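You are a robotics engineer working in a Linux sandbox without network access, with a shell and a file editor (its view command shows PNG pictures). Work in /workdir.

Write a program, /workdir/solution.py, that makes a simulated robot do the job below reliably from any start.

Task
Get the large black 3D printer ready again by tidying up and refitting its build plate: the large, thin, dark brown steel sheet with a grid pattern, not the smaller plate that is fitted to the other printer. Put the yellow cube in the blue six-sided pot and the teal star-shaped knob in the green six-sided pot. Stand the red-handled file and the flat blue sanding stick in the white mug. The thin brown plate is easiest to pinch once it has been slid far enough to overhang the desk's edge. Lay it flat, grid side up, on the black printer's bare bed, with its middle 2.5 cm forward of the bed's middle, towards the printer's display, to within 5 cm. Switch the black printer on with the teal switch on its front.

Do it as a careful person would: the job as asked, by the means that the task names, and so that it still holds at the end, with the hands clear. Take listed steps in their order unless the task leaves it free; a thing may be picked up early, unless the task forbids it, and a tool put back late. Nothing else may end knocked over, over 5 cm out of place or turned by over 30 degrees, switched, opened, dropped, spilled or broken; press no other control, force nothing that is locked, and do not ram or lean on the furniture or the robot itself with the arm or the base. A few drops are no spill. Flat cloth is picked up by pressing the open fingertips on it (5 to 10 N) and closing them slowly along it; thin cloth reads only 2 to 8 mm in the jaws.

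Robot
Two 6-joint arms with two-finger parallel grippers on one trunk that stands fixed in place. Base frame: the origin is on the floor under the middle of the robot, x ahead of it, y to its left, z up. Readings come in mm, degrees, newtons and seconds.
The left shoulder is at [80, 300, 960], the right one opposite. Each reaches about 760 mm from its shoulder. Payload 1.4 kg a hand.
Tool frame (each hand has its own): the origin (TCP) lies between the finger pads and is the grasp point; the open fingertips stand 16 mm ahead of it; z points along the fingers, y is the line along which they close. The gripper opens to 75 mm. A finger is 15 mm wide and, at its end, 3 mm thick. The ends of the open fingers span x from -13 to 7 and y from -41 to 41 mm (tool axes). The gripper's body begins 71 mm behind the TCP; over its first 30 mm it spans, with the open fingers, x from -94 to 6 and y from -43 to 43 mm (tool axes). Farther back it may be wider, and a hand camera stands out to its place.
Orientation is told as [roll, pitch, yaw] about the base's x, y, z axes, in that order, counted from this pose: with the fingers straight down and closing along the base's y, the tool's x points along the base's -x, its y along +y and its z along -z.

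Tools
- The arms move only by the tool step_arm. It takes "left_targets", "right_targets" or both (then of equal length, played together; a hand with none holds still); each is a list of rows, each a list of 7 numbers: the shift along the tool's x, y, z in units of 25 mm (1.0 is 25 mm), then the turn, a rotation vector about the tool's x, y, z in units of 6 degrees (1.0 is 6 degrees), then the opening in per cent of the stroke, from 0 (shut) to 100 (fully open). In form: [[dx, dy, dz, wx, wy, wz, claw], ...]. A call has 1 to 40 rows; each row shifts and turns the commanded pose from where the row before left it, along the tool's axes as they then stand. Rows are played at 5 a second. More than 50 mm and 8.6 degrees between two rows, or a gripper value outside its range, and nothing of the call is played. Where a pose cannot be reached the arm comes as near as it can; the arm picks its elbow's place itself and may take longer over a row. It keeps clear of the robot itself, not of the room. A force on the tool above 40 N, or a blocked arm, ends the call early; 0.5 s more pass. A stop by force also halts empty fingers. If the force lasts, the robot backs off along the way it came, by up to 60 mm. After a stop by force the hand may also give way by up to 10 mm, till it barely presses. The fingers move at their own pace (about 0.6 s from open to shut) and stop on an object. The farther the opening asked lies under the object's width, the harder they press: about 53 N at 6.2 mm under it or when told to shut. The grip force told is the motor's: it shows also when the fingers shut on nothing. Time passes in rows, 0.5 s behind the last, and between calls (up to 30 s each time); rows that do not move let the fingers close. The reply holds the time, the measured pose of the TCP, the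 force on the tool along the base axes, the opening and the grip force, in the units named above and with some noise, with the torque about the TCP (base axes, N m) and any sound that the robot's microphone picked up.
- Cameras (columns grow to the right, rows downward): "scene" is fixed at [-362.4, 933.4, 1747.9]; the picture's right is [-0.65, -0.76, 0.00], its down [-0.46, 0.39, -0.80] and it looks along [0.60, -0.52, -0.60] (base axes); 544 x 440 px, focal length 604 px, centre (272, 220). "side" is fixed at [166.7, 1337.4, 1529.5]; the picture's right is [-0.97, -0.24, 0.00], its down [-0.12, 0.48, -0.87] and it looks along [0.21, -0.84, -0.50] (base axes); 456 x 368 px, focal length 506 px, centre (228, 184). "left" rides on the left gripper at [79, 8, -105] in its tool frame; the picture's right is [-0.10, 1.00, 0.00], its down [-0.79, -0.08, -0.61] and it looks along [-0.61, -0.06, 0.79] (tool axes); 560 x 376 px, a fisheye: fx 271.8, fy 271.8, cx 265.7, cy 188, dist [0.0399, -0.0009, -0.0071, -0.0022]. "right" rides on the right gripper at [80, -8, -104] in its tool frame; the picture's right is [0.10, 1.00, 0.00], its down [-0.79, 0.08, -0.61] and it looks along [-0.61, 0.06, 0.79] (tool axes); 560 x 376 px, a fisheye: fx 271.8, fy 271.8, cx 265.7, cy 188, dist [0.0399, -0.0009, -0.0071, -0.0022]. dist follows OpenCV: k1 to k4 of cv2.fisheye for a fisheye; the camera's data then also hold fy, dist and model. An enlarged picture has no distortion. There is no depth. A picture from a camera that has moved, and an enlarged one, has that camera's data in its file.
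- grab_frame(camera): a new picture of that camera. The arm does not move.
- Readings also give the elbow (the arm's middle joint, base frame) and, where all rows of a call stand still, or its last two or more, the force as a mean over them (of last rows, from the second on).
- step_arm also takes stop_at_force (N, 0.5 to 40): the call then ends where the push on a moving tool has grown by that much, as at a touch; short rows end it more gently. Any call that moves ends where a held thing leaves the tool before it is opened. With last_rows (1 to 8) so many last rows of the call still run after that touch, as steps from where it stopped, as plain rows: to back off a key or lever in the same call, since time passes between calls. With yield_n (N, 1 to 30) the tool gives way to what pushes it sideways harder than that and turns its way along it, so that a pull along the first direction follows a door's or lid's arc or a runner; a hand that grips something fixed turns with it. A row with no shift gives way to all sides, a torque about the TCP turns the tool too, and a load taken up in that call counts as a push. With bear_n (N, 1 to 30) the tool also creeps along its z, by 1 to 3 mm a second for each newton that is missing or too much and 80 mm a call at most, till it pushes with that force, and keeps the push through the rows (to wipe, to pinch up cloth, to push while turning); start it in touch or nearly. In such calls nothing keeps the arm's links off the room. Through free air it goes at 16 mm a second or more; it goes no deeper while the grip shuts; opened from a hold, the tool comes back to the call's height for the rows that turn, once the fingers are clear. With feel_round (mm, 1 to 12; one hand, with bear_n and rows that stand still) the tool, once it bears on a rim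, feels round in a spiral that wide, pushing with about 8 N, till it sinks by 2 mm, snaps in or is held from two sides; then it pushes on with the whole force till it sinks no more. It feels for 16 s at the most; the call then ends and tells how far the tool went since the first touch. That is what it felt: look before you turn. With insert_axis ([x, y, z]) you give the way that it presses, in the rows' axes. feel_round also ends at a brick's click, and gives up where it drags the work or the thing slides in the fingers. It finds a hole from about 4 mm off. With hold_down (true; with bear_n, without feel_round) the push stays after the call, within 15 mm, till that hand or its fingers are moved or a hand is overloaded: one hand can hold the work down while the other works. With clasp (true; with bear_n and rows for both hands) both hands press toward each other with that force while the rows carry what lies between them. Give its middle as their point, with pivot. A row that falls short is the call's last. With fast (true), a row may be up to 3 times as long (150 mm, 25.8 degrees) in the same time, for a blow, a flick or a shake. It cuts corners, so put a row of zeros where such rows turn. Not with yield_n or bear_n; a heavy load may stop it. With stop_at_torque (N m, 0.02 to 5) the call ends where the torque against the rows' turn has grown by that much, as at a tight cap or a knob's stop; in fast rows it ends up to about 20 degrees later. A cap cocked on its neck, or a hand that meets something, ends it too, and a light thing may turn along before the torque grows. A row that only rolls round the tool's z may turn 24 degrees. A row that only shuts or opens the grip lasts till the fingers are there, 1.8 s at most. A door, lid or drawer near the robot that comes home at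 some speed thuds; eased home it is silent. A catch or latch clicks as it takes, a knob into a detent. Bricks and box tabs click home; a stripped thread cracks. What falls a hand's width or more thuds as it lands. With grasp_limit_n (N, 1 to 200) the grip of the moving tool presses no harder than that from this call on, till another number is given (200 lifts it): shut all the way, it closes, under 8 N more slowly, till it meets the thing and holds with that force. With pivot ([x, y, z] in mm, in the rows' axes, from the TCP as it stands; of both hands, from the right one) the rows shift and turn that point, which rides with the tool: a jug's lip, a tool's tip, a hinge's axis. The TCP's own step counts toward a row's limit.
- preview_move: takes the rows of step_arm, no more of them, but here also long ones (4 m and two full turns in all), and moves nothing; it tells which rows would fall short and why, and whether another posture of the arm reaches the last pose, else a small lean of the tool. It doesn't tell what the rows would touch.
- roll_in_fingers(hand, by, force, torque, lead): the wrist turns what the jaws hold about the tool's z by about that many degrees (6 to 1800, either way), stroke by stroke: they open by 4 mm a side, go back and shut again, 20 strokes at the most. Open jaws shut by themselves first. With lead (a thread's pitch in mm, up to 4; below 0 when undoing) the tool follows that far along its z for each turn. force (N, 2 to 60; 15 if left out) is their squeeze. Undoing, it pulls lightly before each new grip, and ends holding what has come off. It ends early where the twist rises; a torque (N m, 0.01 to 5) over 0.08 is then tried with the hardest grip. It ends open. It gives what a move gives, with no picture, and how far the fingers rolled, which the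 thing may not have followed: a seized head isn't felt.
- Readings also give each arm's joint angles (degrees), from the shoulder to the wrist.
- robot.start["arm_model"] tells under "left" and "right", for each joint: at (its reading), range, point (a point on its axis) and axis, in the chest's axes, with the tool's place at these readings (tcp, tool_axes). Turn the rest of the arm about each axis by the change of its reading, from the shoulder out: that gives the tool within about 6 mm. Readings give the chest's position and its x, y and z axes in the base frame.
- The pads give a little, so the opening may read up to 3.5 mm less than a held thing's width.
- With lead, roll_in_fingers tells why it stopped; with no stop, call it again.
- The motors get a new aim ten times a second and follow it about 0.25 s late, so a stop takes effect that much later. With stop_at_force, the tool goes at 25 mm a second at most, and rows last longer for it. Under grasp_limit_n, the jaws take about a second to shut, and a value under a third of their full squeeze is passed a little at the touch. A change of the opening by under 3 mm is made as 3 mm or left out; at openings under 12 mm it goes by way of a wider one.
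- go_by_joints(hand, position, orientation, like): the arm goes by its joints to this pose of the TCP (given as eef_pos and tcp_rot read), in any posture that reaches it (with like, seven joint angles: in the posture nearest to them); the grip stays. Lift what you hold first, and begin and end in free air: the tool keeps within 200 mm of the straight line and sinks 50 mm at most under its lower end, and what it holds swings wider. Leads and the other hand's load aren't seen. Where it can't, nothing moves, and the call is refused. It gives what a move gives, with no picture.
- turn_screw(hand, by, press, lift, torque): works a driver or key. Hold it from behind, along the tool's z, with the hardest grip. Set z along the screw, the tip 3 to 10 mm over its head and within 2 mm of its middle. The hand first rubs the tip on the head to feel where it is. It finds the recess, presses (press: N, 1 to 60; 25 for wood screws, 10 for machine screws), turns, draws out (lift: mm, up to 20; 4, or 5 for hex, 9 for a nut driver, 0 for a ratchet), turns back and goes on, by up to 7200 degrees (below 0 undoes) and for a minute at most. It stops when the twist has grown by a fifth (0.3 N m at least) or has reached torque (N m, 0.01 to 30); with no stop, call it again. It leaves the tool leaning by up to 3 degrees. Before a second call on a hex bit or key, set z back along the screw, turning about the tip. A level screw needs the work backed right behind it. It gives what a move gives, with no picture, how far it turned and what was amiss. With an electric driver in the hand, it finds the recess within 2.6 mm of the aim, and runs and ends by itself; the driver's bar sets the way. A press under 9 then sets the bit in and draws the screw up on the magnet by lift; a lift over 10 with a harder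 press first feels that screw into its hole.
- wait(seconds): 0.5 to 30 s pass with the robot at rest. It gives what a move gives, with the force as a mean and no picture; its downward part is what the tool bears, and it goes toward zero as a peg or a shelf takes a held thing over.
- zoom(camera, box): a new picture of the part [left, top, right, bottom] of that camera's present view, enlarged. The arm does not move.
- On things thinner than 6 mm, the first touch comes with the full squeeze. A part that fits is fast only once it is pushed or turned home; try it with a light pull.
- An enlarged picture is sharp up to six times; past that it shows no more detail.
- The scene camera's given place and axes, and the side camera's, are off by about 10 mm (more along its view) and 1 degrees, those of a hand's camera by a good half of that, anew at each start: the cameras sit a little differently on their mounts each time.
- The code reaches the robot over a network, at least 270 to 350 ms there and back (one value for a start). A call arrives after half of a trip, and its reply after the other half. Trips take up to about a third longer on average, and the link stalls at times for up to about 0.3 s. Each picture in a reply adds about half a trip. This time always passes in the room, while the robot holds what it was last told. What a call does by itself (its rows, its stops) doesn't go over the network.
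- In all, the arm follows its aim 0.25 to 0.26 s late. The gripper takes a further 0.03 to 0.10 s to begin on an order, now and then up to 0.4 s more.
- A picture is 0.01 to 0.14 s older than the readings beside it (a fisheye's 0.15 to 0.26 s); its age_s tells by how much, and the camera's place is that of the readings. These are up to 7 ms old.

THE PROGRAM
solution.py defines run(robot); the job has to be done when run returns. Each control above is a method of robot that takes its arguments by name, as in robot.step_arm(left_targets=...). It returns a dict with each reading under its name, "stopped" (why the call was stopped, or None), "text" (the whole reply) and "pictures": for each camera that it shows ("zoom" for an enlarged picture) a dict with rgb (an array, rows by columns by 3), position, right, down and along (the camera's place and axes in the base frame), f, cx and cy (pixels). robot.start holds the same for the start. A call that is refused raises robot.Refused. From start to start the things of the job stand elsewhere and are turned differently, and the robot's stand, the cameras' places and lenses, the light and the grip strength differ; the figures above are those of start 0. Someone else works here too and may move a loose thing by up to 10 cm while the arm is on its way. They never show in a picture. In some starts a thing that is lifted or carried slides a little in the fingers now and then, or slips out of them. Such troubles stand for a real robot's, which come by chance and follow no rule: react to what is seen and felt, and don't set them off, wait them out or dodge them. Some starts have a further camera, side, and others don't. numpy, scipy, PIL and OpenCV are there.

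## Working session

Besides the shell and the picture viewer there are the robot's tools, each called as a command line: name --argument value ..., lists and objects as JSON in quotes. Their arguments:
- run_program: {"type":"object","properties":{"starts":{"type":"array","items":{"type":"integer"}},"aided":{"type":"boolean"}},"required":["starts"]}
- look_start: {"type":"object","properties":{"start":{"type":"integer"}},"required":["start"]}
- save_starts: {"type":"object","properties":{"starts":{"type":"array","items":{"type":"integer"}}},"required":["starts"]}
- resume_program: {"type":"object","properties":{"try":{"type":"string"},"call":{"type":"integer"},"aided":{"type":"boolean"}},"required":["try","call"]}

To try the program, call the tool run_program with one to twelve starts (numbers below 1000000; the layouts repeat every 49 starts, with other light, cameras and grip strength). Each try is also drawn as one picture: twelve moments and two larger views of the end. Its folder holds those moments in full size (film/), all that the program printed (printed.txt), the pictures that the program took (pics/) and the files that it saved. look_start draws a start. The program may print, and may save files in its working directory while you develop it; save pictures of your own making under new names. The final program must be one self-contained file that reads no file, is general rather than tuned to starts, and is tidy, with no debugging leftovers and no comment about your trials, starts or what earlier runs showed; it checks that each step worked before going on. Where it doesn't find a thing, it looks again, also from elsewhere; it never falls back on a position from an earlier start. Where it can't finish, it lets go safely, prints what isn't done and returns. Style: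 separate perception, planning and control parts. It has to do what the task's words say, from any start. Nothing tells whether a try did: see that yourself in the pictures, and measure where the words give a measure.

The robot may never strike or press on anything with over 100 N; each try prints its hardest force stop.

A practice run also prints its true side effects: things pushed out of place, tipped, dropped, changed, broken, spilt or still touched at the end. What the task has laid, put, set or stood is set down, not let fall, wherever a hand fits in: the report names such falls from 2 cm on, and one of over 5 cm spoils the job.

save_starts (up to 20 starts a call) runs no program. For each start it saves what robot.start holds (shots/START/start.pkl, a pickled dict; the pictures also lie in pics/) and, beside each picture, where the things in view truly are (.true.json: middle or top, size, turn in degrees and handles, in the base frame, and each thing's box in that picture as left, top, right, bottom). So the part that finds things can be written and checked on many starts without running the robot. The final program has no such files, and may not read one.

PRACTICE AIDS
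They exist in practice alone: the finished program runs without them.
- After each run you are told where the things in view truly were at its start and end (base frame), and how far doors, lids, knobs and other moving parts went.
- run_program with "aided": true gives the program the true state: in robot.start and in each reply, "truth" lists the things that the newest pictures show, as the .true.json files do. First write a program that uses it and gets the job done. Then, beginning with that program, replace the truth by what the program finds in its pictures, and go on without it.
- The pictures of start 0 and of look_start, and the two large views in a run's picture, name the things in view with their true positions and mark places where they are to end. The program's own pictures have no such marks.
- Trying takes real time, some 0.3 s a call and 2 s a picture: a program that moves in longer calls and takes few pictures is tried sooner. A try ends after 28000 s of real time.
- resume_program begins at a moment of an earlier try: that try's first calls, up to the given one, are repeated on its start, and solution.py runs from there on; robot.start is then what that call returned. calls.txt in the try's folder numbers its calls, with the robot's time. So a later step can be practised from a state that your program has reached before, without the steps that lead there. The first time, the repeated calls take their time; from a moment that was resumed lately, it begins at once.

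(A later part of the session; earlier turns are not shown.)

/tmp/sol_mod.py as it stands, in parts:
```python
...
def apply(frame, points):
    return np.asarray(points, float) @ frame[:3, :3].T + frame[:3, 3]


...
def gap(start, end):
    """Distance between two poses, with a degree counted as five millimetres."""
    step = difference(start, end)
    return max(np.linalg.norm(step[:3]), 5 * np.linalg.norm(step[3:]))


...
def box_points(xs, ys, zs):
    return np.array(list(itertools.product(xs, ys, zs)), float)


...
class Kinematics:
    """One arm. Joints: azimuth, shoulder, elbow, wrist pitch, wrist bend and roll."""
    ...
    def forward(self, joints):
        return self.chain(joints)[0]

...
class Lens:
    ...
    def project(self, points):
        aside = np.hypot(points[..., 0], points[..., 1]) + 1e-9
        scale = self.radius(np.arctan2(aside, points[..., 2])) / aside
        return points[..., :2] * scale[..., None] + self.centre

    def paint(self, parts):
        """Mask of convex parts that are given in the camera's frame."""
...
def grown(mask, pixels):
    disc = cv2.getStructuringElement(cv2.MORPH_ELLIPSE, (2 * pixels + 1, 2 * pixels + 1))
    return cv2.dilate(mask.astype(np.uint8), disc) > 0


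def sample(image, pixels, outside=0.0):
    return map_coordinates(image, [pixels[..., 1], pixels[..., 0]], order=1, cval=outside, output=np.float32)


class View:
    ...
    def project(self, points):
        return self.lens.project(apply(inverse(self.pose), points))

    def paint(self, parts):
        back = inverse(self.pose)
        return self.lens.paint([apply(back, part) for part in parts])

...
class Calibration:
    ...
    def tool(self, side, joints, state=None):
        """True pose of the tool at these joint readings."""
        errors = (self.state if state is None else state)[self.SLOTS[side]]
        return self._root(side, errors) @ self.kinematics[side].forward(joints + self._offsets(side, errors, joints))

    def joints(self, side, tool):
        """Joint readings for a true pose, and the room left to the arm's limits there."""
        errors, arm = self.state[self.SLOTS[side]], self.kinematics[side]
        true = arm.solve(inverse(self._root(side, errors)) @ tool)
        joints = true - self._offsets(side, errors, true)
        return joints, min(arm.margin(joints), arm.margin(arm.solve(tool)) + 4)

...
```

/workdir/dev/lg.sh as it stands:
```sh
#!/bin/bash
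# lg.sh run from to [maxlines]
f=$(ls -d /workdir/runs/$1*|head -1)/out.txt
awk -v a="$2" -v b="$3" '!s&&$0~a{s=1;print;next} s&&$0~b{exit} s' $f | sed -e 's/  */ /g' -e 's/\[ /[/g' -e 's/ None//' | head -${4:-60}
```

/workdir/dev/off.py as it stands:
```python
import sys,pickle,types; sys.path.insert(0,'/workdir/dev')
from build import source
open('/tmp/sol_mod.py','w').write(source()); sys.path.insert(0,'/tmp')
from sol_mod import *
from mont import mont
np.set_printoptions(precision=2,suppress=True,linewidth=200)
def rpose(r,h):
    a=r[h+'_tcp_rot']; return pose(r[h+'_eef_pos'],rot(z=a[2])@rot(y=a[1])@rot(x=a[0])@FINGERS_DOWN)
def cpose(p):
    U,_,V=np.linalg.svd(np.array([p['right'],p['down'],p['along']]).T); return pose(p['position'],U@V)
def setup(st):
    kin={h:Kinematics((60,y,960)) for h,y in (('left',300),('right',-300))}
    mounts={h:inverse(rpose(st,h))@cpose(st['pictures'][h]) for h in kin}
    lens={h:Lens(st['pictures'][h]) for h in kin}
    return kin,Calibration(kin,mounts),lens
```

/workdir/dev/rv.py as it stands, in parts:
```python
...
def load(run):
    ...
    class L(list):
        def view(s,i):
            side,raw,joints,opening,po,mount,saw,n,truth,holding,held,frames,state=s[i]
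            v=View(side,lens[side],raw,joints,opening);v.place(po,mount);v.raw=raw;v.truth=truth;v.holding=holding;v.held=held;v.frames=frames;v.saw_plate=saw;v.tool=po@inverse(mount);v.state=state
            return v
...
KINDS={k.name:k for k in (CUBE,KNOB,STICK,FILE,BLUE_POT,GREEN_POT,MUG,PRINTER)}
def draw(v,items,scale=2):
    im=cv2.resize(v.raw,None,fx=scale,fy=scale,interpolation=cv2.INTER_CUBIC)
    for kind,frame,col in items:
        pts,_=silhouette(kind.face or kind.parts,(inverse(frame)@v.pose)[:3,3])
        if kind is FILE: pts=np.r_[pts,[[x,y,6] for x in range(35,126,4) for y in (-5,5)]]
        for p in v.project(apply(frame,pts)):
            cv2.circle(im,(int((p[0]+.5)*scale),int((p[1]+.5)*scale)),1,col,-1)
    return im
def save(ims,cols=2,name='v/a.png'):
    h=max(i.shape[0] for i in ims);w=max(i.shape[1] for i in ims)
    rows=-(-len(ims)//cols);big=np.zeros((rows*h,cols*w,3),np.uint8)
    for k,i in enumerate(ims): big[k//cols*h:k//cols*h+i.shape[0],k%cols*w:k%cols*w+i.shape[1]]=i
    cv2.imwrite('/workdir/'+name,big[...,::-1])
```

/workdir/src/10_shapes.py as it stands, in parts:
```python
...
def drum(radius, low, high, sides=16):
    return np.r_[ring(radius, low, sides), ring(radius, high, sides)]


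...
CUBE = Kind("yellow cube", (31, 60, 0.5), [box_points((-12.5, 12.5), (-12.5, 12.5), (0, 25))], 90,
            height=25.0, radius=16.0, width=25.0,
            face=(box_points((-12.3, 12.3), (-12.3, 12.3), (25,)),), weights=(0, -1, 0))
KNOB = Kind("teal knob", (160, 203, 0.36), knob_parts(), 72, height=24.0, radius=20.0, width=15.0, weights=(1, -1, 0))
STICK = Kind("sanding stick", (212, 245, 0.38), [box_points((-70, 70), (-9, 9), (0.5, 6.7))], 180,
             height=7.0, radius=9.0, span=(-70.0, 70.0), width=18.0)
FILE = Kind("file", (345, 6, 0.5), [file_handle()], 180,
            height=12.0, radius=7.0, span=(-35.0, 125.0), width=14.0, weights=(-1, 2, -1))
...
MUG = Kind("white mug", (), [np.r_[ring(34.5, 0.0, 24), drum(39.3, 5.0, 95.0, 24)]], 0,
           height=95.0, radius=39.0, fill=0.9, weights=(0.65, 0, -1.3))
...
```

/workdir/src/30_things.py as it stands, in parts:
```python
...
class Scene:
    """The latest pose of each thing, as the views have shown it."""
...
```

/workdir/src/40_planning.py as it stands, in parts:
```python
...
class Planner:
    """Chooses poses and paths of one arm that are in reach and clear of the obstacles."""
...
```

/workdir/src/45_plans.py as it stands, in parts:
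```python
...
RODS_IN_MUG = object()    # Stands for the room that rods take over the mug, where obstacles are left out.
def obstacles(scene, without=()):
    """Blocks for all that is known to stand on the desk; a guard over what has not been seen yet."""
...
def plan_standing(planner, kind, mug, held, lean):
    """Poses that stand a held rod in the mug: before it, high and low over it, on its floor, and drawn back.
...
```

```bash
cd /workdir; dev/lg.sh 023_start218 "stand_in_mug file" "let_go" 40 | cut -c1-190; echo ....; dev/lg.sh 023_start219 "stand_in_mug sanding" "let_go" 36 | cut -c1-190
```

```text
 109.0 #57 stand_in_mug file
 109.0 #57 locate white mug
 113.0 #58 tr l [643 273 902] F [-13 2 -2] w 13.0 | d [0.7 3.3 1.1] foot 789.0 el 53/54 tilt 53/54 q [-5 54 47 44 12 -15]
 113.0 #59 look 16 plate False [449.8 286.3 -0.5]
 113.0 #59 find white mug 0.77 [709.6 441.7 740. ] -5
 116.8 #60 tr l [640 382 977] F [-1 0 1] w 13.0 | d [1.1 0.7 -0.1] foot 853.0 el 77/78 tilt 89/90 q [3 28 98 -18 15 9]
 122.3 #64 settle 3 [-2. -1.2 -5. ] [1.2 0.2 1.7]
 122.3 #64 st l [707 397 978] F [-7 -1 -1] w 13.0 | d [-0. 1. 1.3] foot 854.0 el 77/78 tilt 90/91 err [1.2 0.2 1.6] 0.4
 124.2 #65 st l [704 403 946] F [-1 0 1] w 13.0 | d [0.6 1.2 1.2] foot 822.0 el 77/78 tilt 90/90 err [-1.5 -0.2 -4.7] 0.5
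 125.8 #66 st l [702 409 920] F [0 -1 2] w 13.0 | d [0.4 1.5 0.7] foot 796.0 el 77/78 tilt 89/90 err [-2.4 -0.3 -4.2] 0.8
 127.5 #67 st l [700 413 892] F [2 0 2] w 13.0 | d [-0.2 0.7 1.1] foot 768.0 el 77/78 tilt 89/90 err [-2.2 -1.5 -4.5] 0.8
 129.1 #68 st l [700 420 870] F [0 -1 2] w 13.0 | d [-0.2 1.5 0.8] foot 746.0 el 77/81 tilt 90/90 err [-0.9 -1.4 0.7] 0.2
 129.1 #69 look 17 plate False [449.8 286.3 -0.5]
 129.1 #69 hidden False
 133.3 #70 st l [643 383 980] F [6 1 -1] w 13.0 | d [0.5 3.5 -0.3] foot 854.0 el 77/78 tilt 89/90 err [0.1 0.4 -4.6] 0.8
 133.3 #70 locate white mug
 136.2 #71 tr l [639 271 900] F [-9 1 -1] w 13.0 | d [0.9 3. 0.1] foot 787.0 el 53/54 tilt 53/53 q [-5 54 48 44 12 -15]
 136.2 #72 look 18 plate False [449.8 286.3 -0.5]
 136.2 #72 find white mug 0.73 [709.8 440.9 740. ] -2
 140.0 #73 tr l [641 382 978] F [-1 -1 2] w 13.0 | d [1.1 0.5 0.4] foot 854.0 el 77/78 tilt 89/90 q [3 29 98 -18 15 9]
 145.5 #77 settle 3 [-0.4 -0.9 -3.4] [-0.4 0.9 -2.6]
 145.5 #77 st l [706 397 974] F [-8 -1 -1] w 13.0 | d [0.2 1.1 0.7] foot 849.0 el 77/78 tilt 90/90 err [-0.5 0.9 -2.6] 0.5
 147.3 #78 st l [703 402 943] F [-2 -1 2] w 13.0 | d [0.8 1.1 1.6] foot 819.0 el 77/78 tilt 89/89 err [-1.8 -0.6 -4.7] 1.0
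 149.0 #79 st l [703 407 917] F [2 -1 2] w 13.0 | d [0.5 0.7 0.4] foot 793.0 el 77/78 tilt 89/90 err [-0.5 -1.1 -4.6] 0.8
 150.7 #80 st l [701 413 891] F [5 -2 0] w 13.0 | d [-0.4 1.2 0.1] foot 767.0 el 77/78 tilt 89/90 err [-1.6 -1.3 -4.3] 0.8
 152.3 #81 st l [700 419 870] F [0 -1 3] w 13.0 | d [0.2 1.1 1.1] foot 746.0 el 77/78 tilt 90/91 err [-0.6 -1.2 0.5] 0.2
 152.3 #82 look 19 plate False [449.8 286.3 -0.5]
 152.3 #82 hidden False
 156.5 #83 st l [642 382 978] F [6 2 -1] w 13.0 | d [0.5 3.7 -0.7] foot 852.0 el 77/81 tilt 89/90 err [-1. 0.1 -6.1] 0.8
 156.5 #83 ! the file does not go into the mug
....
 165.3 #84 stand_in_mug sanding stick
 165.3 #84 locate white mug
 169.2 #85 tr l [616 317 928] F [-6 -1 -3] w 13.5 | d [-5.6 -1.6 -4.4] foot 823.0 el 45/46 tilt 45/45 q [2 53 41 57 -2 1]
 169.2 #86 look 21 plate True [500.7 235.3 -0.2]
 169.2 #86 find white mug 0.79 [692.4 472.3 740.1] -1
 169.2 #86 lean 240
 173.9 #87 tr l [599 503 1013] F [-3 -2 -1] w 13.5 | d [-1.5 3.5 -6.4] foot 884.0 el 90/84 tilt 90/90 q [32 30 84 1 -46 20]
 180.1 #91 settle 3 [-0.7 -1.7 -2.1] [1.1 -1.6 -1.2]
 180.1 #91 st l [664 484 974] F [4 3 0] w 13.5 | d [-0.8 3.6 -5.7] foot 846.0 el 90/84 tilt 90/90 err [1.1 -1.6 -1.3] 0.3
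 182.1 #92 st l [662 483 945] F [-2 0 1] w 13.5 | d [-0.7 3.4 -4.9] foot 817.0 el 89/84 tilt 89/90 err [-1.2 -1.8 -3.4] 0.9
 183.7 #93 st l [661 486 918] F [-1 -1 1] w 13.5 | d [-0.3 0.8 -5.5] foot 790.0 el 89/84 tilt 89/89 err [-2.1 1.1 -3.4] 1.0
 185.4 #94 st l [661 483 893] F [-1 0 3] w 13.5 | d [-0.9 3.3 -5.3] foot 765.0 el 89/84 tilt 89/90 err [-1.5 -1.8 -2.4] 0.9
 187.1 #95 st l [662 486 874] F [-3 -2 4] w 13.5 | d [0.8 0.2 -4.7] foot 747.0 el 89/84 tilt 91/91 err [-0.2 0.4 5. ] 0.8
 187.1 #96 look 22 plate False [500.7 235.3 -0.2]
 187.1 #96 hidden False
 191.8 #97 st l [600 504 1015] F [5 2 1] w 13.5 | d [-0.6 1.3 -7.1] foot 885.0 el 89/84 tilt 90/90 err [-0.5 0.1 -2.9] 0.8
 191.8 #97 locate white mug
 195.5 #98 tr l [614 316 924] F [-9 0 -3] w 13.5 | d [-5.3 1.1 -3.9] foot 822.0 el 45/44 tilt 45/45 q [2 53 41 57 -2 1]
 195.5 #99 look 23 plate True [500.8 235.2 -0.2]
 195.5 #99 find white mug 0.76 [692.8 472.1 740.1] -4
 195.5 #99 lean 240
 200.3 #100 tr l [599 505 1012] F [-1 -1 1] w 13.5 | d [-0.2 1. -5.6] foot 884.0 el 89/84 tilt 90/90 q [32 30 84 1 -46 20]
 205.3 #103 settle 2 [-0.6 -1.9 -1.6] [0.7 -1.2 -0. ]
 205.3 #103 st l [664 484 976] F [-9 -5 0] w 13.5 | d [-1. 4. -4.9] foot 848.0 el 90/84 tilt 90/90 err [0.6 -1.2 -0.2] 0.1
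 207.2 #104 st l [663 484 946] F [0 0 1] w 13.5 | d [-1.1 3.5 -4.9] foot 819.0 el 90/84 tilt 90/90 err [-0.4 -0.6 -2.5] 0.3
 208.8 #105 st l [661 485 919] F [-1 -2 1] w 13.5 | d [-0.1 1.4 -4.6] foot 792.0 el 89/84 tilt 90/90 err [-2.1 0.3 -3.1] 0.6
 210.5 #106 st l [663 483 893] F [0 1 4] w 13.5 | d [-0.7 3.6 -4.9] foot 765.0 el 90/84 tilt 90/90 err [-0.3 -2.2 -3.2] 0.5
 212.2 #107 st l [663 486 874] F [-3 0 3] w 13.5 | d [0.1 0.5 -4.6] foot 747.0 el 89/84 tilt 91/91 err [0.2 0.4 4.9] 0.7
 212.2 #108 look 24 plate False [500.8 235.2 -0.2]
 212.2 #108 hidden False
 216.9 #109 st l [601 503 1016] F [5 3 0] w 13.5 | d [0. 1.2 -6.6] foot 887.0 el 90/84 tilt 90/90 err [-0. -1. -1.5] 0.0
 216.9 #109 ! the sanding stick does not go into the mug
```

```bash
cd /workdir/dev; cat > t12.py <<'EOF'
from rv import *
import sys
ims=[]
for run,i in [a.split(':') for a in sys.argv[1:]]:
    R=load(run);v=R.view(int(i));kind=KINDS[v.holding];rod=v.tool@v.held;mug=v.frames['white mug']
    grid = box_points(kind.span[1] - np.arange(0.0, 110.0, 3.0), (-16, 0, 16), (kind.height / 2,)).reshape(-1, 3, 3)
    pixels = v.project(apply(rod, grid))
    wall = ~grown(~v.paint([apply(mug, drum(MUG.radius, 0, MUG.height))]), 22) & v.lens.lit
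    rows = pixels[(sample(wall, pixels) > 0.99).all(axis=1)]
    left, middle, right = sample(v.rgb[..., 1], rows).T
    print(run,i,len(rows),'grey',sample(v.grey, rows[:, 1]).round(1),'sat',sample(v.saturation,rows[:,1]),np.abs(2 * middle - left - right)/(left + right))
    im=draw(v,[(MUG,mug,(0,255,0))],2)
    for p in rows.reshape(-1,2): cv2.circle(im,(int(p[0]*2),int(p[1]*2)),1,(255,255,0),-1)
    ims.append(cv2.resize(im,None,fx=0.7,fy=0.7,interpolation=cv2.INTER_AREA))
save(ims,2)
EOF
python3 t12.py 023_start218:17 023_start219:22
```

```text
023_start218 17 10 grey [1.  1.  0.  0.  0.2 1.  1.  1.  1.  1. ] sat [0.3  0.3  0.53 0.54 0.47 0.13 0.19 0.17 0.16 0.22] [0.44 0.57 0.59 0.6  0.56 0.47 0.28 0.36 0.44 0.4 ]
023_start219 22 14 grey [1. 1. 1. 1. 1. 1. 1. 1. 1. 1. 1. 1. 1. 1.] sat [0.16 0.17 0.15 0.16 0.15 0.16 0.07 0.1  0.15 0.14 0.13 0.12 0.11 0.09] [0.3  0.3  0.31 0.31 0.3  0.31 0.01 0.1  0.18 0.13 0.1  0.14 0.14 0.14]
```

View /workdir/v/a.png

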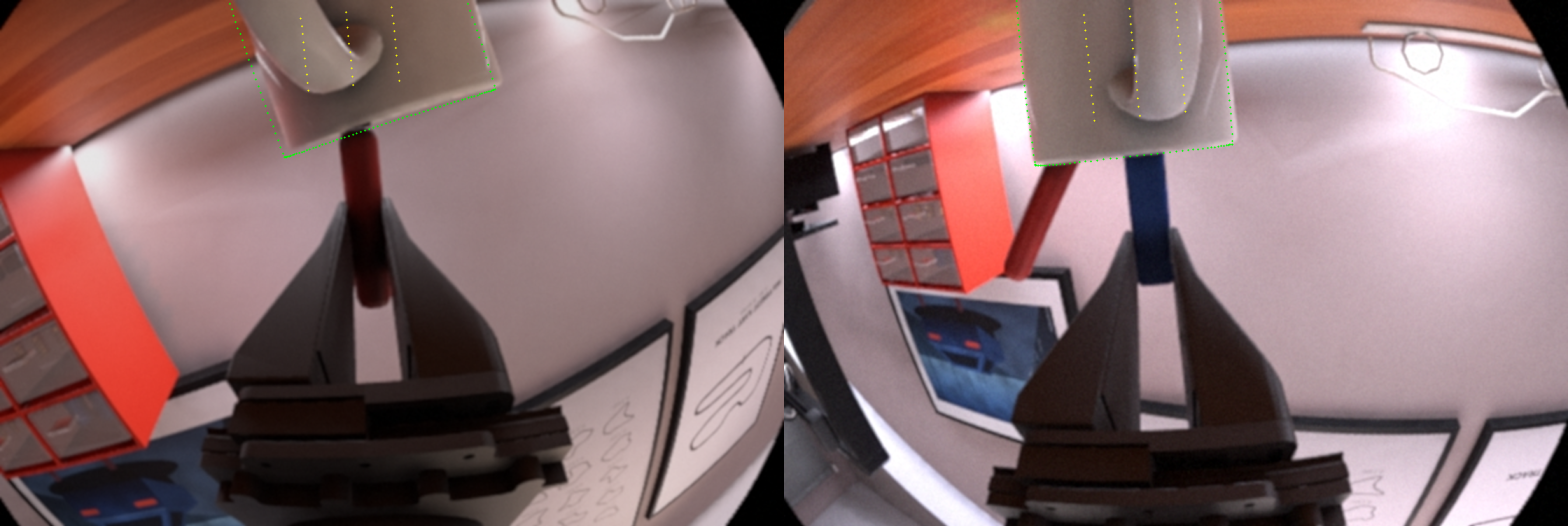

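```bash
cd /workdir/dev; cat > t13.py <<'EOF'
from rv import *
import sys,glob,re
out=[]
for d in sorted(sum((glob.glob('/workdir/runs/%s*'%a) for a in sys.argv[1:]),[])):
    run=d.split('/')[-1];L=open(d+'/out.txt').read().splitlines()
    idx=[int(re.search(r'look (\d+)',[x for x in L[:k] if ' look ' in x][-1]).group(1)) for k,l in enumerate(L) if ' hidden ' in l]
    R=load(run)
    for i in idx[:4]:
        v=R.view(i);kind=KINDS[v.holding];rod=v.tool@v.held;mug=v.frames['white mug']
        grid = box_points(kind.span[1] - np.arange(0.0, 110.0, 3.0), (-16, 0, 16), (kind.height / 2,)).reshape(-1, 3, 3)
        pixels = v.project(apply(rod, grid))
        wall = ~grown(~v.paint([apply(mug, drum(MUG.radius, 0, MUG.height))]), 22) & v.lens.lit
        rows = pixels[(sample(wall, pixels) > 0.99).all(axis=1)]
        left, middle, right = sample(v.rgb[..., 1], rows).T
        g=v.grey[wall].mean() if wall.any() else -1
        st=(middle<0.72*np.minimum(left,right)).mean() if len(rows) else -1
        out.append((run,i,kind.name[:4],len(rows),round(g,2),round(st,2)))
print(len(out),'rows',np.percentile([o[3] for o in out],(0,10,50,100)),'grey',np.percentile([o[4] for o in out],(0,10,50)))
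for o in out:
    if o[4]<0.9 or o[5]>0 or o[3]<4: print(o)
EOF
python3 t13.py 017 018 019 020 021 022 023
```

```text
Traceback (most recent call last):
  File "/workdir/dev/t13.py", line 5, in <module>
    run=d.split('/')[-1];L=open(d+'/out.txt').read().splitlines()
                           ~~~~^^^^^^^^^^^^^^
FileNotFoundError: [Errno 2] No such file or directory: '/workdir/runs/018_start109/out.txt'
```

```bash
cd /workdir; grep -n -B7 -A14 "fell short" runs/023_start220/out.txt | sed -e 's/  */ /g' | cut -c1-230 | head -60
```

```text
148- 153.0 #77 tr l [484 552 937] F [1 0 1] w 13.3 | d [ 0.2 -4. -3.2] foot 847.0 el 36/36 tilt 36/36 q [ 31 48 47 69 8 -26]
149- 153.0 #78 look 20 plate False [450.6 246.2 -0.1]
150- 153.0 #78 find white mug 0.72 [629.2 528.1 740.1] 6
151- 153.0 #78 lean 224
152- 157.9 #79 tr l [ 567 484 1012] F [-1 0 2] w 13.3 | d [ 1.8 1.5 -2.1] foot 887.0 el 89/84 tilt 89/90 q [ 20 15 108 -16 2 -1]
153- 160.7 #80 TRUTH hand file [666.0, 528.0, 825.0] 128.0 94 [747.0, 902.0] None
154- 160.7 #80 TRUTH mug [641.0, 509.0, 791.0] -73.0 8 [737.0, 844.0] None
155: 160.7 #80 ! the left arm did not get there: it fell short
156- 160.7 #80 let_go left
157- 166.6 #81 TRUTH hand file [640.0, 516.0, 815.0] 126.0 123 [744.0, 885.0] None
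158- 166.6 #81 TRUTH mug [634.0, 507.0, 787.0] -73.0 0 [740.0, 835.0] None
159- 166.6 #81 tr l [443 189 793] F [-4 2 0] w 13.3 | d [-2.4 4.1 -0.5] foot 773.0 el 1/2 tilt 8/9 q [-24 64 56 79 7 42]
160: 168.3 #82 ! the left arm did not get there: it fell short
161- 168.3 #82 locate sanding stick
162- 171.5 #83 tr l [462 376 854] F [ 3 -1 -1] w 13.3 | d [-3.9 -1.3 -2.3] foot 796.0 el 18/18 tilt 18/18 q [10 44 73 62 0 13]
163- 171.5 #84 look 21 plate True [450.5 246.3 -0.1]
164- 174.2 #85 tr l [350 400 950] F [4 0 0] w 13.3 | d [-2.2 -1.3 -1.6] foot 892.0 el 19/18 tilt 19/18 q [ 21 17 92 70 0 -11]
165- 174.2 #86 look 22 plate True [450.3 246.3 -0.1]
166- 178.2 #87 tr l [320 173 913] F [ 0 0 -1] w 13.3 | d [-3.2 3.2 -1.8] foot 856.0 el 19/18 tilt 19/18 q [-29 14 105 61 -1 19]
167- 178.2 #88 look 23 plate True [450.2 246.3 -0.1]
168- 181.9 #89 tr l [403 488 957] F [ 1 -1 0] w 13.3 | d [-2.4 -1.1 -2.3] foot 899.0 el 18/18 tilt 18/18 q [26 36 62 81 1 22]
169- 181.9 #90 look 24 plate True [450. 246.4 -0.1]
170- 184.9 #91 tr l [530 400 940] F [0 0 1] w 13.3 | d [-1.6 -1.7 -1.8] foot 852.0 el 35/36 tilt 35/35 q [ 12 44 53 67 7 -25]
171- 184.9 #92 look 25 plate False [450. 246.4 -0.1]
172- 188.5 #93 tr l [467 262 948] F [-2 0 -2] w 13.3 | d [-2.6 2.3 -2. ] foot 876.0 el 26/26 tilt 26/26 q [-6 33 69 70 -3 21]
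173- 188.5 #94 look 26 plate True [450. 246.3 -0.1]
174- 191.2 #95 tr l [584 258 919] F [-13 1 -3] w 13.3 | d [-3.3 -2.4 -1.6] foot 820.0 el 43/43 tilt 43/44 q [-5 45 56 52 1 -2]
```

```bash
cd /workdir; grep -n -B6 -A6 "fell short" runs/023_start226/out.txt | sed -e 's/  */ /g' | cut -c1-230 | head -50
```

```text
218- 224.2 #116 grip (0,) r [339 95 758] F [2 1 4] w 24.6
219- 226.2 #117 TRUTH build plate [458.0, 89.0, 753.0] -91.0 2 [740.0, 766.0] None
220- 226.2 #117 st r [336 89 770] F [ 1 0 -5] w 24.6 err [ -3.7 -5.8 -10.6] 1.5
221- 228.2 #118 TRUTH build plate [454.0, 87.0, 755.0] -91.0 3 [740.0, 770.0] None
222- 230.3 #120 TRUTH build plate [456.0, 90.0, 764.0] -91.0 5 [741.0, 787.0] None
223- 231.3 #121 TRUTH build plate [456.0, 91.0, 767.0] -91.0 6 [740.0, 794.0] None
224: 231.3 #121 ! the right arm did not get there: it fell short
225- 231.3 #121 let_go right
226- 233.2 #122 TRUTH build plate [473.0, 107.0, 763.0] -90.0 7 [740.0, 786.0] None
227- 233.2 #122 st r [349 104 776] F [-1 0 0] w 24.6 err [10. 8.9 18.5] 2.8
228- 234.4 #123 TRUTH build plate [473.0, 108.0, 746.0] -90.0 0 [740.0, 752.0] None
229- 234.4 #123 grip (39.6,) r [357 110 778] F [-1 0 -1] w 39.6
230- 236.8 #124 st r [368 108 866] F [3 6 0] w 39.6 err [13.9 15.6 32.6] 7.5
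--
233- 239.6 #125 tr r [ 392 35 1004] F [ -8 -10 -6] w 39.6 q [48 35 53 65 -4 3]
234- 239.6 #126 look 31 plate True [487.1 105.9 -0.3]
235- 243.1 #127 tr r [ 401 -159 937] F [4 2 1] w 0.0 q [ 24 0 116 28 -2 4]
236- 243.1 #128 look 32 plate True [488.1 107.2 -0.1]
237- 243.1 #128 find black printer 1.00 [ 455. -110.6 741.2] 0
238- 243.1 #128 pinch_tab right 
239: 246.9 #129 ! the right arm did not get there: it fell short
240: 246.9 #129 ! the right arm did not get there: it fell short
241- 246.9 #129 let_go right
242- 246.9 #129 carry_plate
243- 246.9 #129 find_plate right
244- 250.2 #130 tr r [404 46 969] F [-6 -6 -3] w 49.9 q [48 50 34 76 -3 2]
245- 250.2 #131 look 33 plate True [488. 107.1 -0.2]
246- 254.3 #132 tr r [ 397 -172 920] F [4 3 1] w 0.0 q [ 23 5 113 33 -4 3]
```

```bash
cd /workdir; ls runs/023_start220; sed -n 77,84p runs/023_start220/calls.txt | cut -c1-400; echo; sed -n 116,131p runs/023_start226/calls.txt | cut -c1-300
cat > dev/jj.py <<'EOF'
import pickle,sys,glob,numpy as np
np.set_printoptions(precision=1,suppress=True,linewidth=220)
J=pickle.load(open(glob.glob('/workdir/runs/%s*'%sys.argv[1])[0]+'/joints.pkl','rb'))
for j in J:
    if int(sys.argv[2])<=j['n']<=int(sys.argv[3]): print(j['n'],j['side'],'q0',j['q0'],'goal',j['path'][-1],'aim',j['aim'],'q',j['q'],'off',np.round(j['offset'],1))
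EOF
python3 dev/jj.py 023_start220 76 86; echo; python3 dev/jj.py 023_start226 112 132
```

```text
calls.txt
film
film.png
joints.pkl
out.txt
pics
printed.txt
solution.py
views.pkl
77 153.0 s step_arm
78 153.3 s grab_frame
79 157.9 s step_arm
80 160.7 s step_arm
81 166.6 s step_arm
82 168.3 s step_arm
83 171.5 s step_arm
84 171.8 s grab_frame

116 224.2 s step_arm
117 226.2 s step_arm
118 228.2 s step_arm
119 229.3 s step_arm
120 230.3 s step_arm
121 231.3 s step_arm
122 233.2 s step_arm
123 234.4 s step_arm
124 236.8 s step_arm
125 239.6 s step_arm
126 239.9 s grab_frame
127 243.1 s step_arm
128 243.4 s grab_frame
129 246.9 s step_arm
130 250.2 s step_arm
131 250.5 s grab_frame
76 left q0 [-24.6  50.   91.4  45.5  16.   64.3] goal [-26.8  45.   85.9  56.5  15.3  61.6] aim [-27.   44.2  85.5  56.9  15.   61.3] q [-26.8  45.2  86.1  56.3  15.7  61.5] off 0.0
77 left q0 [-26.8  45.2  86.1  56.3  15.7  61.5] goal [ 30.5  48.   45.7  68.8   8.  -25.7] aim [ 30.8  48.8  45.2  69.2   7.7 -26. ] q [ 30.6  47.6  46.5  68.7   7.8 -25.6] off 0.0
79 left q0 [ 30.6  47.6  46.5  68.7   7.8 -25.6] goal [ 19.8  14.5 107.8 -15.8   1.7  -1.3] aim [ 19.6  15.3 108.2 -16.2   1.4  -1. ] q [ 19.7  14.8 108.4 -16.2   1.6  -1.1] off 0.0
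81 left q0 [ 20.   29.3  93.4 -24.1   0.5  -2.1] goal [-22.8  64.2  50.6  77.5  12.2  42.8] aim [-23.   65.   50.1  77.9  12.5  43.1] q [-23.8  64.4  55.7  79.1   6.6  42.5] off 0.0
83 left q0 [-24.6  66.2  60.7  75.7   3.4  42.5] goal [ 9.6 43.9 71.8 63.5 -0.1 12.5] aim [ 9.8 43.1 72.3 63.1 -0.5 12.2] q [ 9.5 43.7 73.2 62.1 -0.  12.6] off 0.0
85 left q0 [ 9.5 43.7 73.2 62.1 -0.  12.6] goal [ 20.7  17.2  91.1  71.1   0.1 -11.4] aim [ 21.   16.4  91.5  71.5   0.4 -11.7] q [ 20.8  16.8  92.1  70.2   0.5 -11.4] off 0.0

113 right q0 [ 24.3   3.  114.7  33.3  -3.8   2.9] goal [ 55.6  42.5  84.7  28.2  11.3 -32.5] aim [ 55.8  43.3  84.3  27.8  11.6 -32.8] q [ 55.8  42.5  84.8  28.1  11.3 -32.3] off 0.0
115 right q0 [ 55.8  42.5  84.8  28.1  11.3 -32.3] goal [ 55.8  47.9  88.9  18.6  11.2 -32.3] aim [ 56.   48.7  89.4  18.2  11.6 -32. ] q [ 55.9  47.5  88.9  19.2  11.4 -32.5] off 0.0
117 right q0 [ 55.9  47.6  88.9  18.7  11.2 -32.5] goal [ 55.8  45.2  87.4  22.8  11.3 -32.3] aim [ 55.5  44.4  86.9  23.2  11.6 -32. ] q [ 55.7  46.1  88.2  22.6  11.5 -32.3] off 0.0
118 right q0 [ 55.7  46.1  88.2  22.6  11.5 -32.3] goal [ 55.7  44.   86.5  24.9  11.3 -32.4] aim [ 56.   43.2  86.1  25.3  10.9 -32.7] q [ 55.8  45.7  87.   25.4  12.  -32.3] off 0.0
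122 right q0 [ 55.8  44.   86.6  26.2  11.7 -31.9] goal [ 55.9  47.6  88.9  18.8  11.2 -32.5] aim [ 56.1  48.4  89.3  18.4  10.9 -32.8] q [ 55.9  46.3  87.   19.5  10.2 -33.2] off 0.0
124 right q0 [ 55.9  46.3  86.9  17.4   9.4 -34. ] goal [ 54.8  37.8  87.9  25.2   9.8 -35. ] aim [ 54.6  37.   88.4  25.5  10.2 -35.3] q [ 55.3  34.6  87.7  21.7   7.7 -36.2] off 0.0
125 right q0 [ 55.3  34.6  87.7  21.7   7.7 -36.2] goal [47.5 41.3 48.  70.5 -3.   2.7] aim [47.3 42.1 47.5 70.9 -3.3  3. ] q [48.3 34.9 52.6 65.1 -4.4  2.6] off 0.0
127 right q0 [48.3 34.9 52.6 65.1 -4.4  2.6] goal [ 23.8   4.8 113.   33.4  -3.9   2.9] aim [ 23.6   4.  113.5  33.   -3.6   3.2] q [ 24.    0.4 115.7  27.6  -2.2   3.8] off 0.0
130 right q0 [ 55.9  42.9  77.5  28.6   9.5 -34.3] goal [47.6 48.5 35.3 75.9 -2.9  2.7] aim [47.4 49.3 34.9 76.3 -3.2  3. ] q [47.6 49.8 33.9 76.4 -2.6  1.9] off 0.0
132 right q0 [47.6 49.8 33.9 76.4 -2.6  1.9] goal [ 23.5   4.6 113.   33.7  -3.8   3. ] aim [ 23.3   3.8 113.4  33.3  -4.2   3.3] q [ 23.2   5.3 112.5  33.5  -3.7   2.6] off 0.0
```

```bash
cd /workdir; sed -n 118,156p runs/023_start220/out.txt | sed -e 's/  */ /g' | cut -c1-200; cd dev; python3 - <<'EOF'
from rv import *
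import glob
K={s:Kinematics((60,y,960)) for s,y in (('left',300),('right',-300))}
G=[]
for d in sorted(glob.glob('/workdir/runs/02[03]*')):
    J=pickle.load(open(d+'/joints.pkl','rb'))
    g=lambda side,hold:max([gap(K[side].forward(j['aim']),K[side].forward(j['q'])) for j in J if j['side']==side and j['hold']==hold] or [0])
    print(d[-12:],'L %.0f Lhold %.0f R %.0f Rhold %.0f'%(g('left',False),g('left',True),g('right',False),g('right',True)))
R=load('023_start220');v=R.view(20);w=R.view(18)
save([draw(x,[(MUG,v.frames['white mug'],(0,255,0))],1.4) for x in (w,v)],2)
EOF
```

```text
 109.5 #54 find white mug 0.79 [629.5 525.9 740.1] 0
 114.1 #55 tr l [569 458 978] F [-1 1 2] w 13.0 | d [-0.1 0.6 -1.3] foot 853.0 el 77/78 tilt 89/90 q [ 13 17 114 -24 12 9]
 119.5 #59 settle 3 [-1.1 1. -4.2] [ 1. -1.1 -0.7]
 119.5 #59 st l [634 480 975] F [-5 -1 0] w 13.0 | d [-0.4 0.4 -1.3] foot 850.0 el 77/78 tilt 90/90 err [ 1. -1.1 -0.8] 0.2
 121.3 #60 st l [629 486 945] F [ 0 -1 2] w 13.0 | d [ 0.6 -1.9 -1.3] foot 820.0 el 77/78 tilt 89/90 err [-3.1 0.4 -3.5] 0.6
 122.9 #61 st l [626 493 917] F [-2 -2 2] w 13.0 | d [ 0.7 -2.8 -1.3] foot 792.0 el 77/78 tilt 89/89 err [-3.2 0.6 -4.9] 1.2
 124.5 #62 st l [624 498 892] F [1 0 2] w 13.0 | d [ 1.2 -2.3 -0.9] foot 766.0 el 77/78 tilt 89/89 err [-2.3 -0.1 -3.9] 1.0
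 126.1 #63 st l [624 505 872] F [ 0 -1 3] w 13.0 | d [ 0.5 -2.3 -0.8] foot 746.0 el 77/81 tilt 90/91 err [0.1 0.5 2.1] 0.3
 126.1 #64 look 17 plate False [450.9 246.3 -0.1]
 126.1 #64 hidden True
 127.8 #65 TRUTH hand file [638.0, 509.0, 824.0] 109.0 88 [746.0, 902.0] None
 127.8 #65 grip (44.0,) l [624 505 870] F [0 0 2] w 43.9
 130.2 #66 TRUTH hand file [619.0, 516.0, 814.0] 51.0 124 [744.0, 884.0] None
 130.2 #66 st l [572 480 918] F [ 4 2 -2] w 43.9 err [-1.1 0.9 -0.1] 0.4
 130.2 #66 locate white mug
 133.0 #67 tr l [539 478 952] F [4 1 2] w 0.0 q [21 40 58 54 0 -2]
 133.0 #68 look 18 plate False [450.9 246.3 -0.1]
 133.0 #68 find white mug 0.81 [629.2 526.9 740.1] -2
 133.0 #68 lean 224
 133.0 #68 inside True
 133.0 #68 pick sanding stick
 138.2 #69 tr l [435 202 814] F [1 0 2] w 40.0 q [-27 44 87 56 15 62]
 138.2 #70 look 19 plate True [450.6 246.2 -0.1]
 138.2 #70 find sanding stick 0.97 [441. 275.9 741. ] 90
 144.2 #74 settle 3 [ 1. -0.1 2.8] [ 1.3 -0.2 2.3]
 144.2 #74 st l [442 223 759] F [ 2 -4 8] w 40.0 err [ 1.1 -0.1 2.3] 0.4
 145.4 #75 grip (0,) l [441 223 759] F [ 0 -2 8] w 13.3
 147.6 #76 st l [440 206 813] F [-2 3 -3] w 13.3 | d [-0.4 3.8 -1.2] foot 793.0 el 0/0 tilt 0/0 err [-0.5 1.5 -1.3] 0.5
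 147.6 #76 stand_in_mug sanding stick
 147.6 #76 locate white mug
 153.0 #77 tr l [484 552 937] F [1 0 1] w 13.3 | d [ 0.2 -4. -3.2] foot 847.0 el 36/36 tilt 36/36 q [ 31 48 47 69 8 -26]
 153.0 #78 look 20 plate False [450.6 246.2 -0.1]
 153.0 #78 find white mug 0.72 [629.2 528.1 740.1] 6
 153.0 #78 lean 224
 157.9 #79 tr l [ 567 484 1012] F [-1 0 2] w 13.3 | d [ 1.8 1.5 -2.1] foot 887.0 el 89/84 tilt 89/90 q [ 20 15 108 -16 2 -1]
 160.7 #80 TRUTH hand file [666.0, 528.0, 825.0] 128.0 94 [747.0, 902.0] None
 160.7 #80 TRUTH mug [641.0, 509.0, 791.0] -73.0 8 [737.0, 844.0] None
 160.7 #80 ! the left arm did not get there: it fell short
 160.7 #80 let_go left
020_start200 L 11 Lhold 11 R 13 Rhold 28
020_start201 L 12 Lhold 12 R 13 Rhold 24
020_start202 L 12 Lhold 14 R 13 Rhold 25
020_start203 L 12 Lhold 23 R 13 Rhold 22
020_start204 L 13 Lhold 14 R 13 Rhold 24
020_start205 L 11 Lhold 15 R 12 Rhold 22
020_start206 L 13 Lhold 16 R 13 Rhold 27
020_start207 L 12 Lhold 15 R 20 Rhold 23
020_start208 L 13 Lhold 24 R 12 Rhold 24
020_start209 L 13 Lhold 15 R 14 Rhold 23
023_start215 L 12 Lhold 13 R 11 Rhold 21
023_start216 L 15 Lhold 15 R 14 Rhold 28
023_start217 L 12 Lhold 14 R 12 Rhold 27
023_start218 L 12 Lhold 20 R 7 Rhold 0
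023_start219 L 13 Lhold 15 R 8 Rhold 0
023_start220 L 16 Lhold 41 R 13 Rhold 24
023_start221 L 11 Lhold 15 R 11 Rhold 22
023_start222 L 12 Lhold 14 R 10 Rhold 24
023_start223 L 14 Lhold 13 R 12 Rhold 23
023_start224 L 13 Lhold 15 R 13 Rhold 27
023_start225 L 11 Lhold 13 R 12 Rhold 22
023_start226 L 14 Lhold 21 R 40 Rhold 29
```

View /workdir/v/a.png

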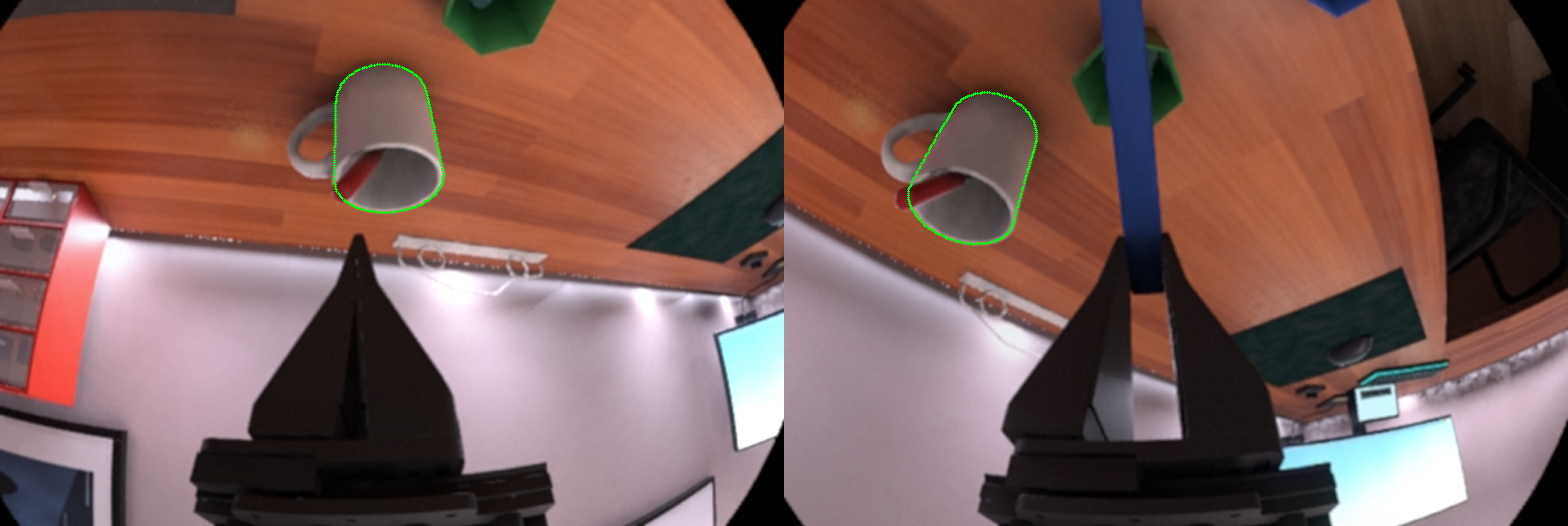

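```bash
cd /workdir/dev; python3 - <<'EOF'
from rv import *
R=load('023_start220');v=R.view(20)
st=pickle.load(open('/workdir/shots/0/start.pkl','rb'));kin,cal,lens=setup(st);cal.state=v.state
K=kin['left']
for q in ([19.7,14.8,108.4,-16.2,1.6,-1.1],[20.,29.3,93.4,-24.1,0.5,-2.1]):
    T=cal.tool('left',np.array(q));print(T[:3,3],T[:3,2],'cam',apply(T,(82,0,-107)))
sc=Scene(cal);sc.frames.update({KINDS[k]:f for k,f in v.frames.items()});sc.stowed={CUBE,KNOB,FILE};sc.lean=224;sc.surveying=False
pl=Planner(cal,'left',obstacles(sc,(STICK,RODS_IN_MUG)),44.0)
for T in plan_standing(pl,STICK,sc.frames[MUG],v.held,224): print(T[:3,3],T[:3,2],cal.joints('left',T)[0],'cam',apply(T,(82,0,-107)),'foot',apply(T@v.held,(70,0,3.5)))
print(sc.frames[MUG][:3,3],v.held)
EOF
ls /workdir/runs/023_start220/film; grep -n "joints allow" -r /workdir/runs/*/printed.txt /workdir/runs/*/out.txt | head -3 | cut -c1-400
```

```text
[ 567.18  484.14 1011.48] [ 0.88  0.35 -0.32] cam [448.35 437.28 968.4 ]
[ 640.98  510.03 1020.2 ] [ 0.92  0.35 -0.18] cam [529.16 465.63 959.4 ]
[ 567.78  484.51 1017.56] [ 0.88  0.35 -0.31] [ 19.69  14.43 107.89 -15.82   1.71  -1.29] cam [449.5  437.35 973.3 ] foot [581.37 489.93 895.1 ]
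[ 628.15  508.58 1017.56] [ 0.88  0.35 -0.31] [ 19.96  27.91  89.14 -10.71   1.46  -1.2 ] cam [509.87 461.42 973.3 ] foot [641.75 514.   895.1 ]
[628.15 508.58 975.56] [ 0.88  0.35 -0.31] [ 19.98  30.72  94.88 -19.26   1.44  -1.19] cam [509.87 461.42 931.3 ] foot [641.75 514.   853.1 ]
[628.15 508.58 869.06] [ 0.88  0.35 -0.31] [ 20.03  42.92 102.42 -38.98   1.4   -1.18] cam [509.87 461.42 824.8 ] foot [641.75 514.   746.6 ]
[575.24 487.48 917.9 ] [ 0.88  0.35 -0.31] [ 19.78  26.61 116.85 -36.96   1.63  -1.26] cam [456.96 440.33 873.64] foot [588.83 492.9  795.43]
[629.24 526.95 740.1 ] [[ 0.95  0.    0.31 44.12]
 [ 0.   -1.    0.    0.  ]
 [ 0.31  0.   -0.95 33.69]
 [ 0.    0.    0.    1.  ]]
00_0s.png
01_25s.png
02_44s.png
03_72s.png
04_91s.png
05_116s.png
06_138s.png
07_178s.png
08_211s.png
09_263s.png
10_317s.png
11_359s.png
/workdir/runs/004_start0/printed.txt:1:['stopped', 'text', 'time', 'left_eef_pos', 'left_tcp_rot', 'left_force', 'left_mean force', 'left_moment', 'left_grip_width', 'left_grasp_force', 'left_joint angles', 'left_elbow', 'right_eef_pos', 'right_tcp_rot', 'right_force', 'right_mean force', 'right_moment', 'right_grip_width', 'right_grasp_force', 'right_joint angles', 'right_elbow', "left joints all
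/workdir/runs/004_start0/printed.txt:21:left joints allow a turn about the tool's z of: [120.0, -120.0]
/workdir/runs/007_start44/printed.txt:59:left joints allow a turn about the tool's z of: [150.0, -90.0]
```

```bash
cd /workdir/dev; python3 t13.py 017 020 021 022 023; cat t7.py | head -50
```

```text
75 rows [ 0.  0. 13. 22.] grey [0.95 0.98 1.  ]
('017_start109', 19, 'sand', 0, np.float64(1.0), -1)
('017_start124', 22, 'sand', 0, np.float64(1.0), -1)
('017_start129', 41, 'sand', 0, np.float64(1.0), -1)
('017_start20', 39, 'sand', 0, np.float64(1.0), -1)
('017_start44', 40, 'sand', 0, np.float64(1.0), -1)
('020_start200', 24, 'sand', 0, np.float64(1.0), -1)
('020_start201', 23, 'sand', 0, np.float64(1.0), -1)
('020_start202', 21, 'sand', 0, np.float64(1.0), -1)
('020_start203', 25, 'sand', 0, np.float64(1.0), -1)
('020_start207', 21, 'sand', 0, np.float64(1.0), -1)
('020_start208', 23, 'sand', 0, np.float64(0.99), -1)
('020_start209', 21, 'sand', 0, np.float64(1.0), -1)
('021_start211', 34, 'sand', 1, np.float64(1.0), np.float64(0.0))
('021_start212', 26, 'sand', 0, np.float64(1.0), -1)
('021_start214', 37, 'sand', 0, np.float64(0.96), -1)
('023_start216', 22, 'sand', 0, np.float64(1.0), -1)
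('023_start217', 23, 'sand', 0, np.float64(1.0), -1)
('023_start218', 17, 'file', 10, np.float64(0.98), np.float64(0.6))
('023_start218', 19, 'file', 10, np.float64(0.98), np.float64(0.5))
('023_start218', 23, 'file', 9, np.float64(0.98), np.float64(0.22))
('023_start218', 25, 'file', 9, np.float64(0.98), np.float64(0.44))
('023_start219', 28, 'sand', 16, np.float64(1.0), np.float64(0.25))
('023_start222', 17, 'file', 16, np.float64(0.95), np.float64(0.06))
('023_start223', 21, 'sand', 0, np.float64(1.0), -1)
('023_start224', 21, 'sand', 0, np.float64(1.0), -1)
('023_start226', 21, 'sand', 0, np.float64(1.0), -1)
# plan feasibility on all layouts, with arm errors drawn at random
from t5 import *
import collections
rng=np.random.default_rng(int(sys.argv[1]) if len(sys.argv)>1 else 0);ST=collections.defaultdict(list);bad=[]
MOVE=len(sys.argv)>2
for s in range(49):
  for rep in range(3):
    cal,sc=truth_scene(s);st=cal.state;st[:40]=np.r_[cal.ARM_MEAN,cal.ARM_MEAN]
    for o in (0,20): st[o+3:o+6]=np.clip(rng.normal(0,1,3)*(3,1.6,2.2),-6.5,6.5)
    P=lambda side,wo=(),**k:Planner(cal,side,obstacles(sc,wo),**k)
    def el(side,poses): return min(cal.joints(side,p)[0][2] for p in poses)
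    def fail(w): bad.append((s,w,round(st[3],1),round(st[23],1)))
    for k in (CUBE,KNOB):
        g=plan_pinch(P('left',(k,),opening=spread_for(k)),k,sc.frames[k])
        h=g and in_hand(k,g[1],sc.frames[k])
        d=g and plan_drop(P('left',(k,HOLDERS[k]),opening=k.width,load=carried(k.balls,h)),k,sc.frames[HOLDERS[k]],h)
        if not d: fail(k.name+(' drop' if g else ' pick'))
        else: ST[k.name+' fall'].append(apply(d[1]@h,k.middle)[2]-k.middle[2]-744.5);ST[k.name+' tcp'].append(d[1][2,3]);ST[k.name+' elbow'].append(el('left',g+d));ST[k.name+' pitch'].append(int(ang(d[1]).split('/')[1]))
        sc.stowed.add(k)
    for k in (FILE,STICK):
        sc.lean=None if k is FILE else rng.uniform(0,360)
        mp=Planner(cal,'left',obstacles(sc,(k,RODS_IN_MUG)),44)
        stand=lambda held:plan_standing(mp,k,sc.frames[MUG],held,sc.lean)
        g=plan_rod_grasp(P('left',(k,),opening=spread_for(k)),k,sc.frames[k],stand)
        d=g and stand(in_hand(k,g[1],sc.frames[k]))
        if not d: fail(k.name+(' stand' if g else ' pick'))
        else: ST[k.name+' elbow'].append(el('left',g+d))
        sc.stowed.add(k)
    L,R=P('left',opening=50),P('right',opening=50);pr=sc.frames[PRINTER]
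    h=plan_handover(L,R,cal.plate(),pr)
    if h:
        goal=h[3]@inverse(h[1])@cal.plate();c=plan_carry(R,goal,pr);end=c[-3]@inverse(c[1])@goal;e=inverse(pr)@end
        ST['short'].append(260-e[0,3]);ST['lean'].append(-rotvec(e)[1]);ST['carry elbow'].append(el('right',c));ST['carry pitch'].append(int(ang(c[1]).split('/')[1]))
        if not plan_push(P('right',(PRINTER_BED,),opening=50),pr@pose((e[0,3],-132,145)),pr): fail('push')
    else: fail('handover')
    if not plan_switch(P('right',(PRINTER_PANEL,),opening=0),pr,8,0): fail('switch')
for k,v in ST.items(): print(k,np.percentile(v,(0,5,25,50,75,95,100)).round())
print([tuple(x if isinstance(x,(str,int)) else float(x) for x in b) for b in bad])
```

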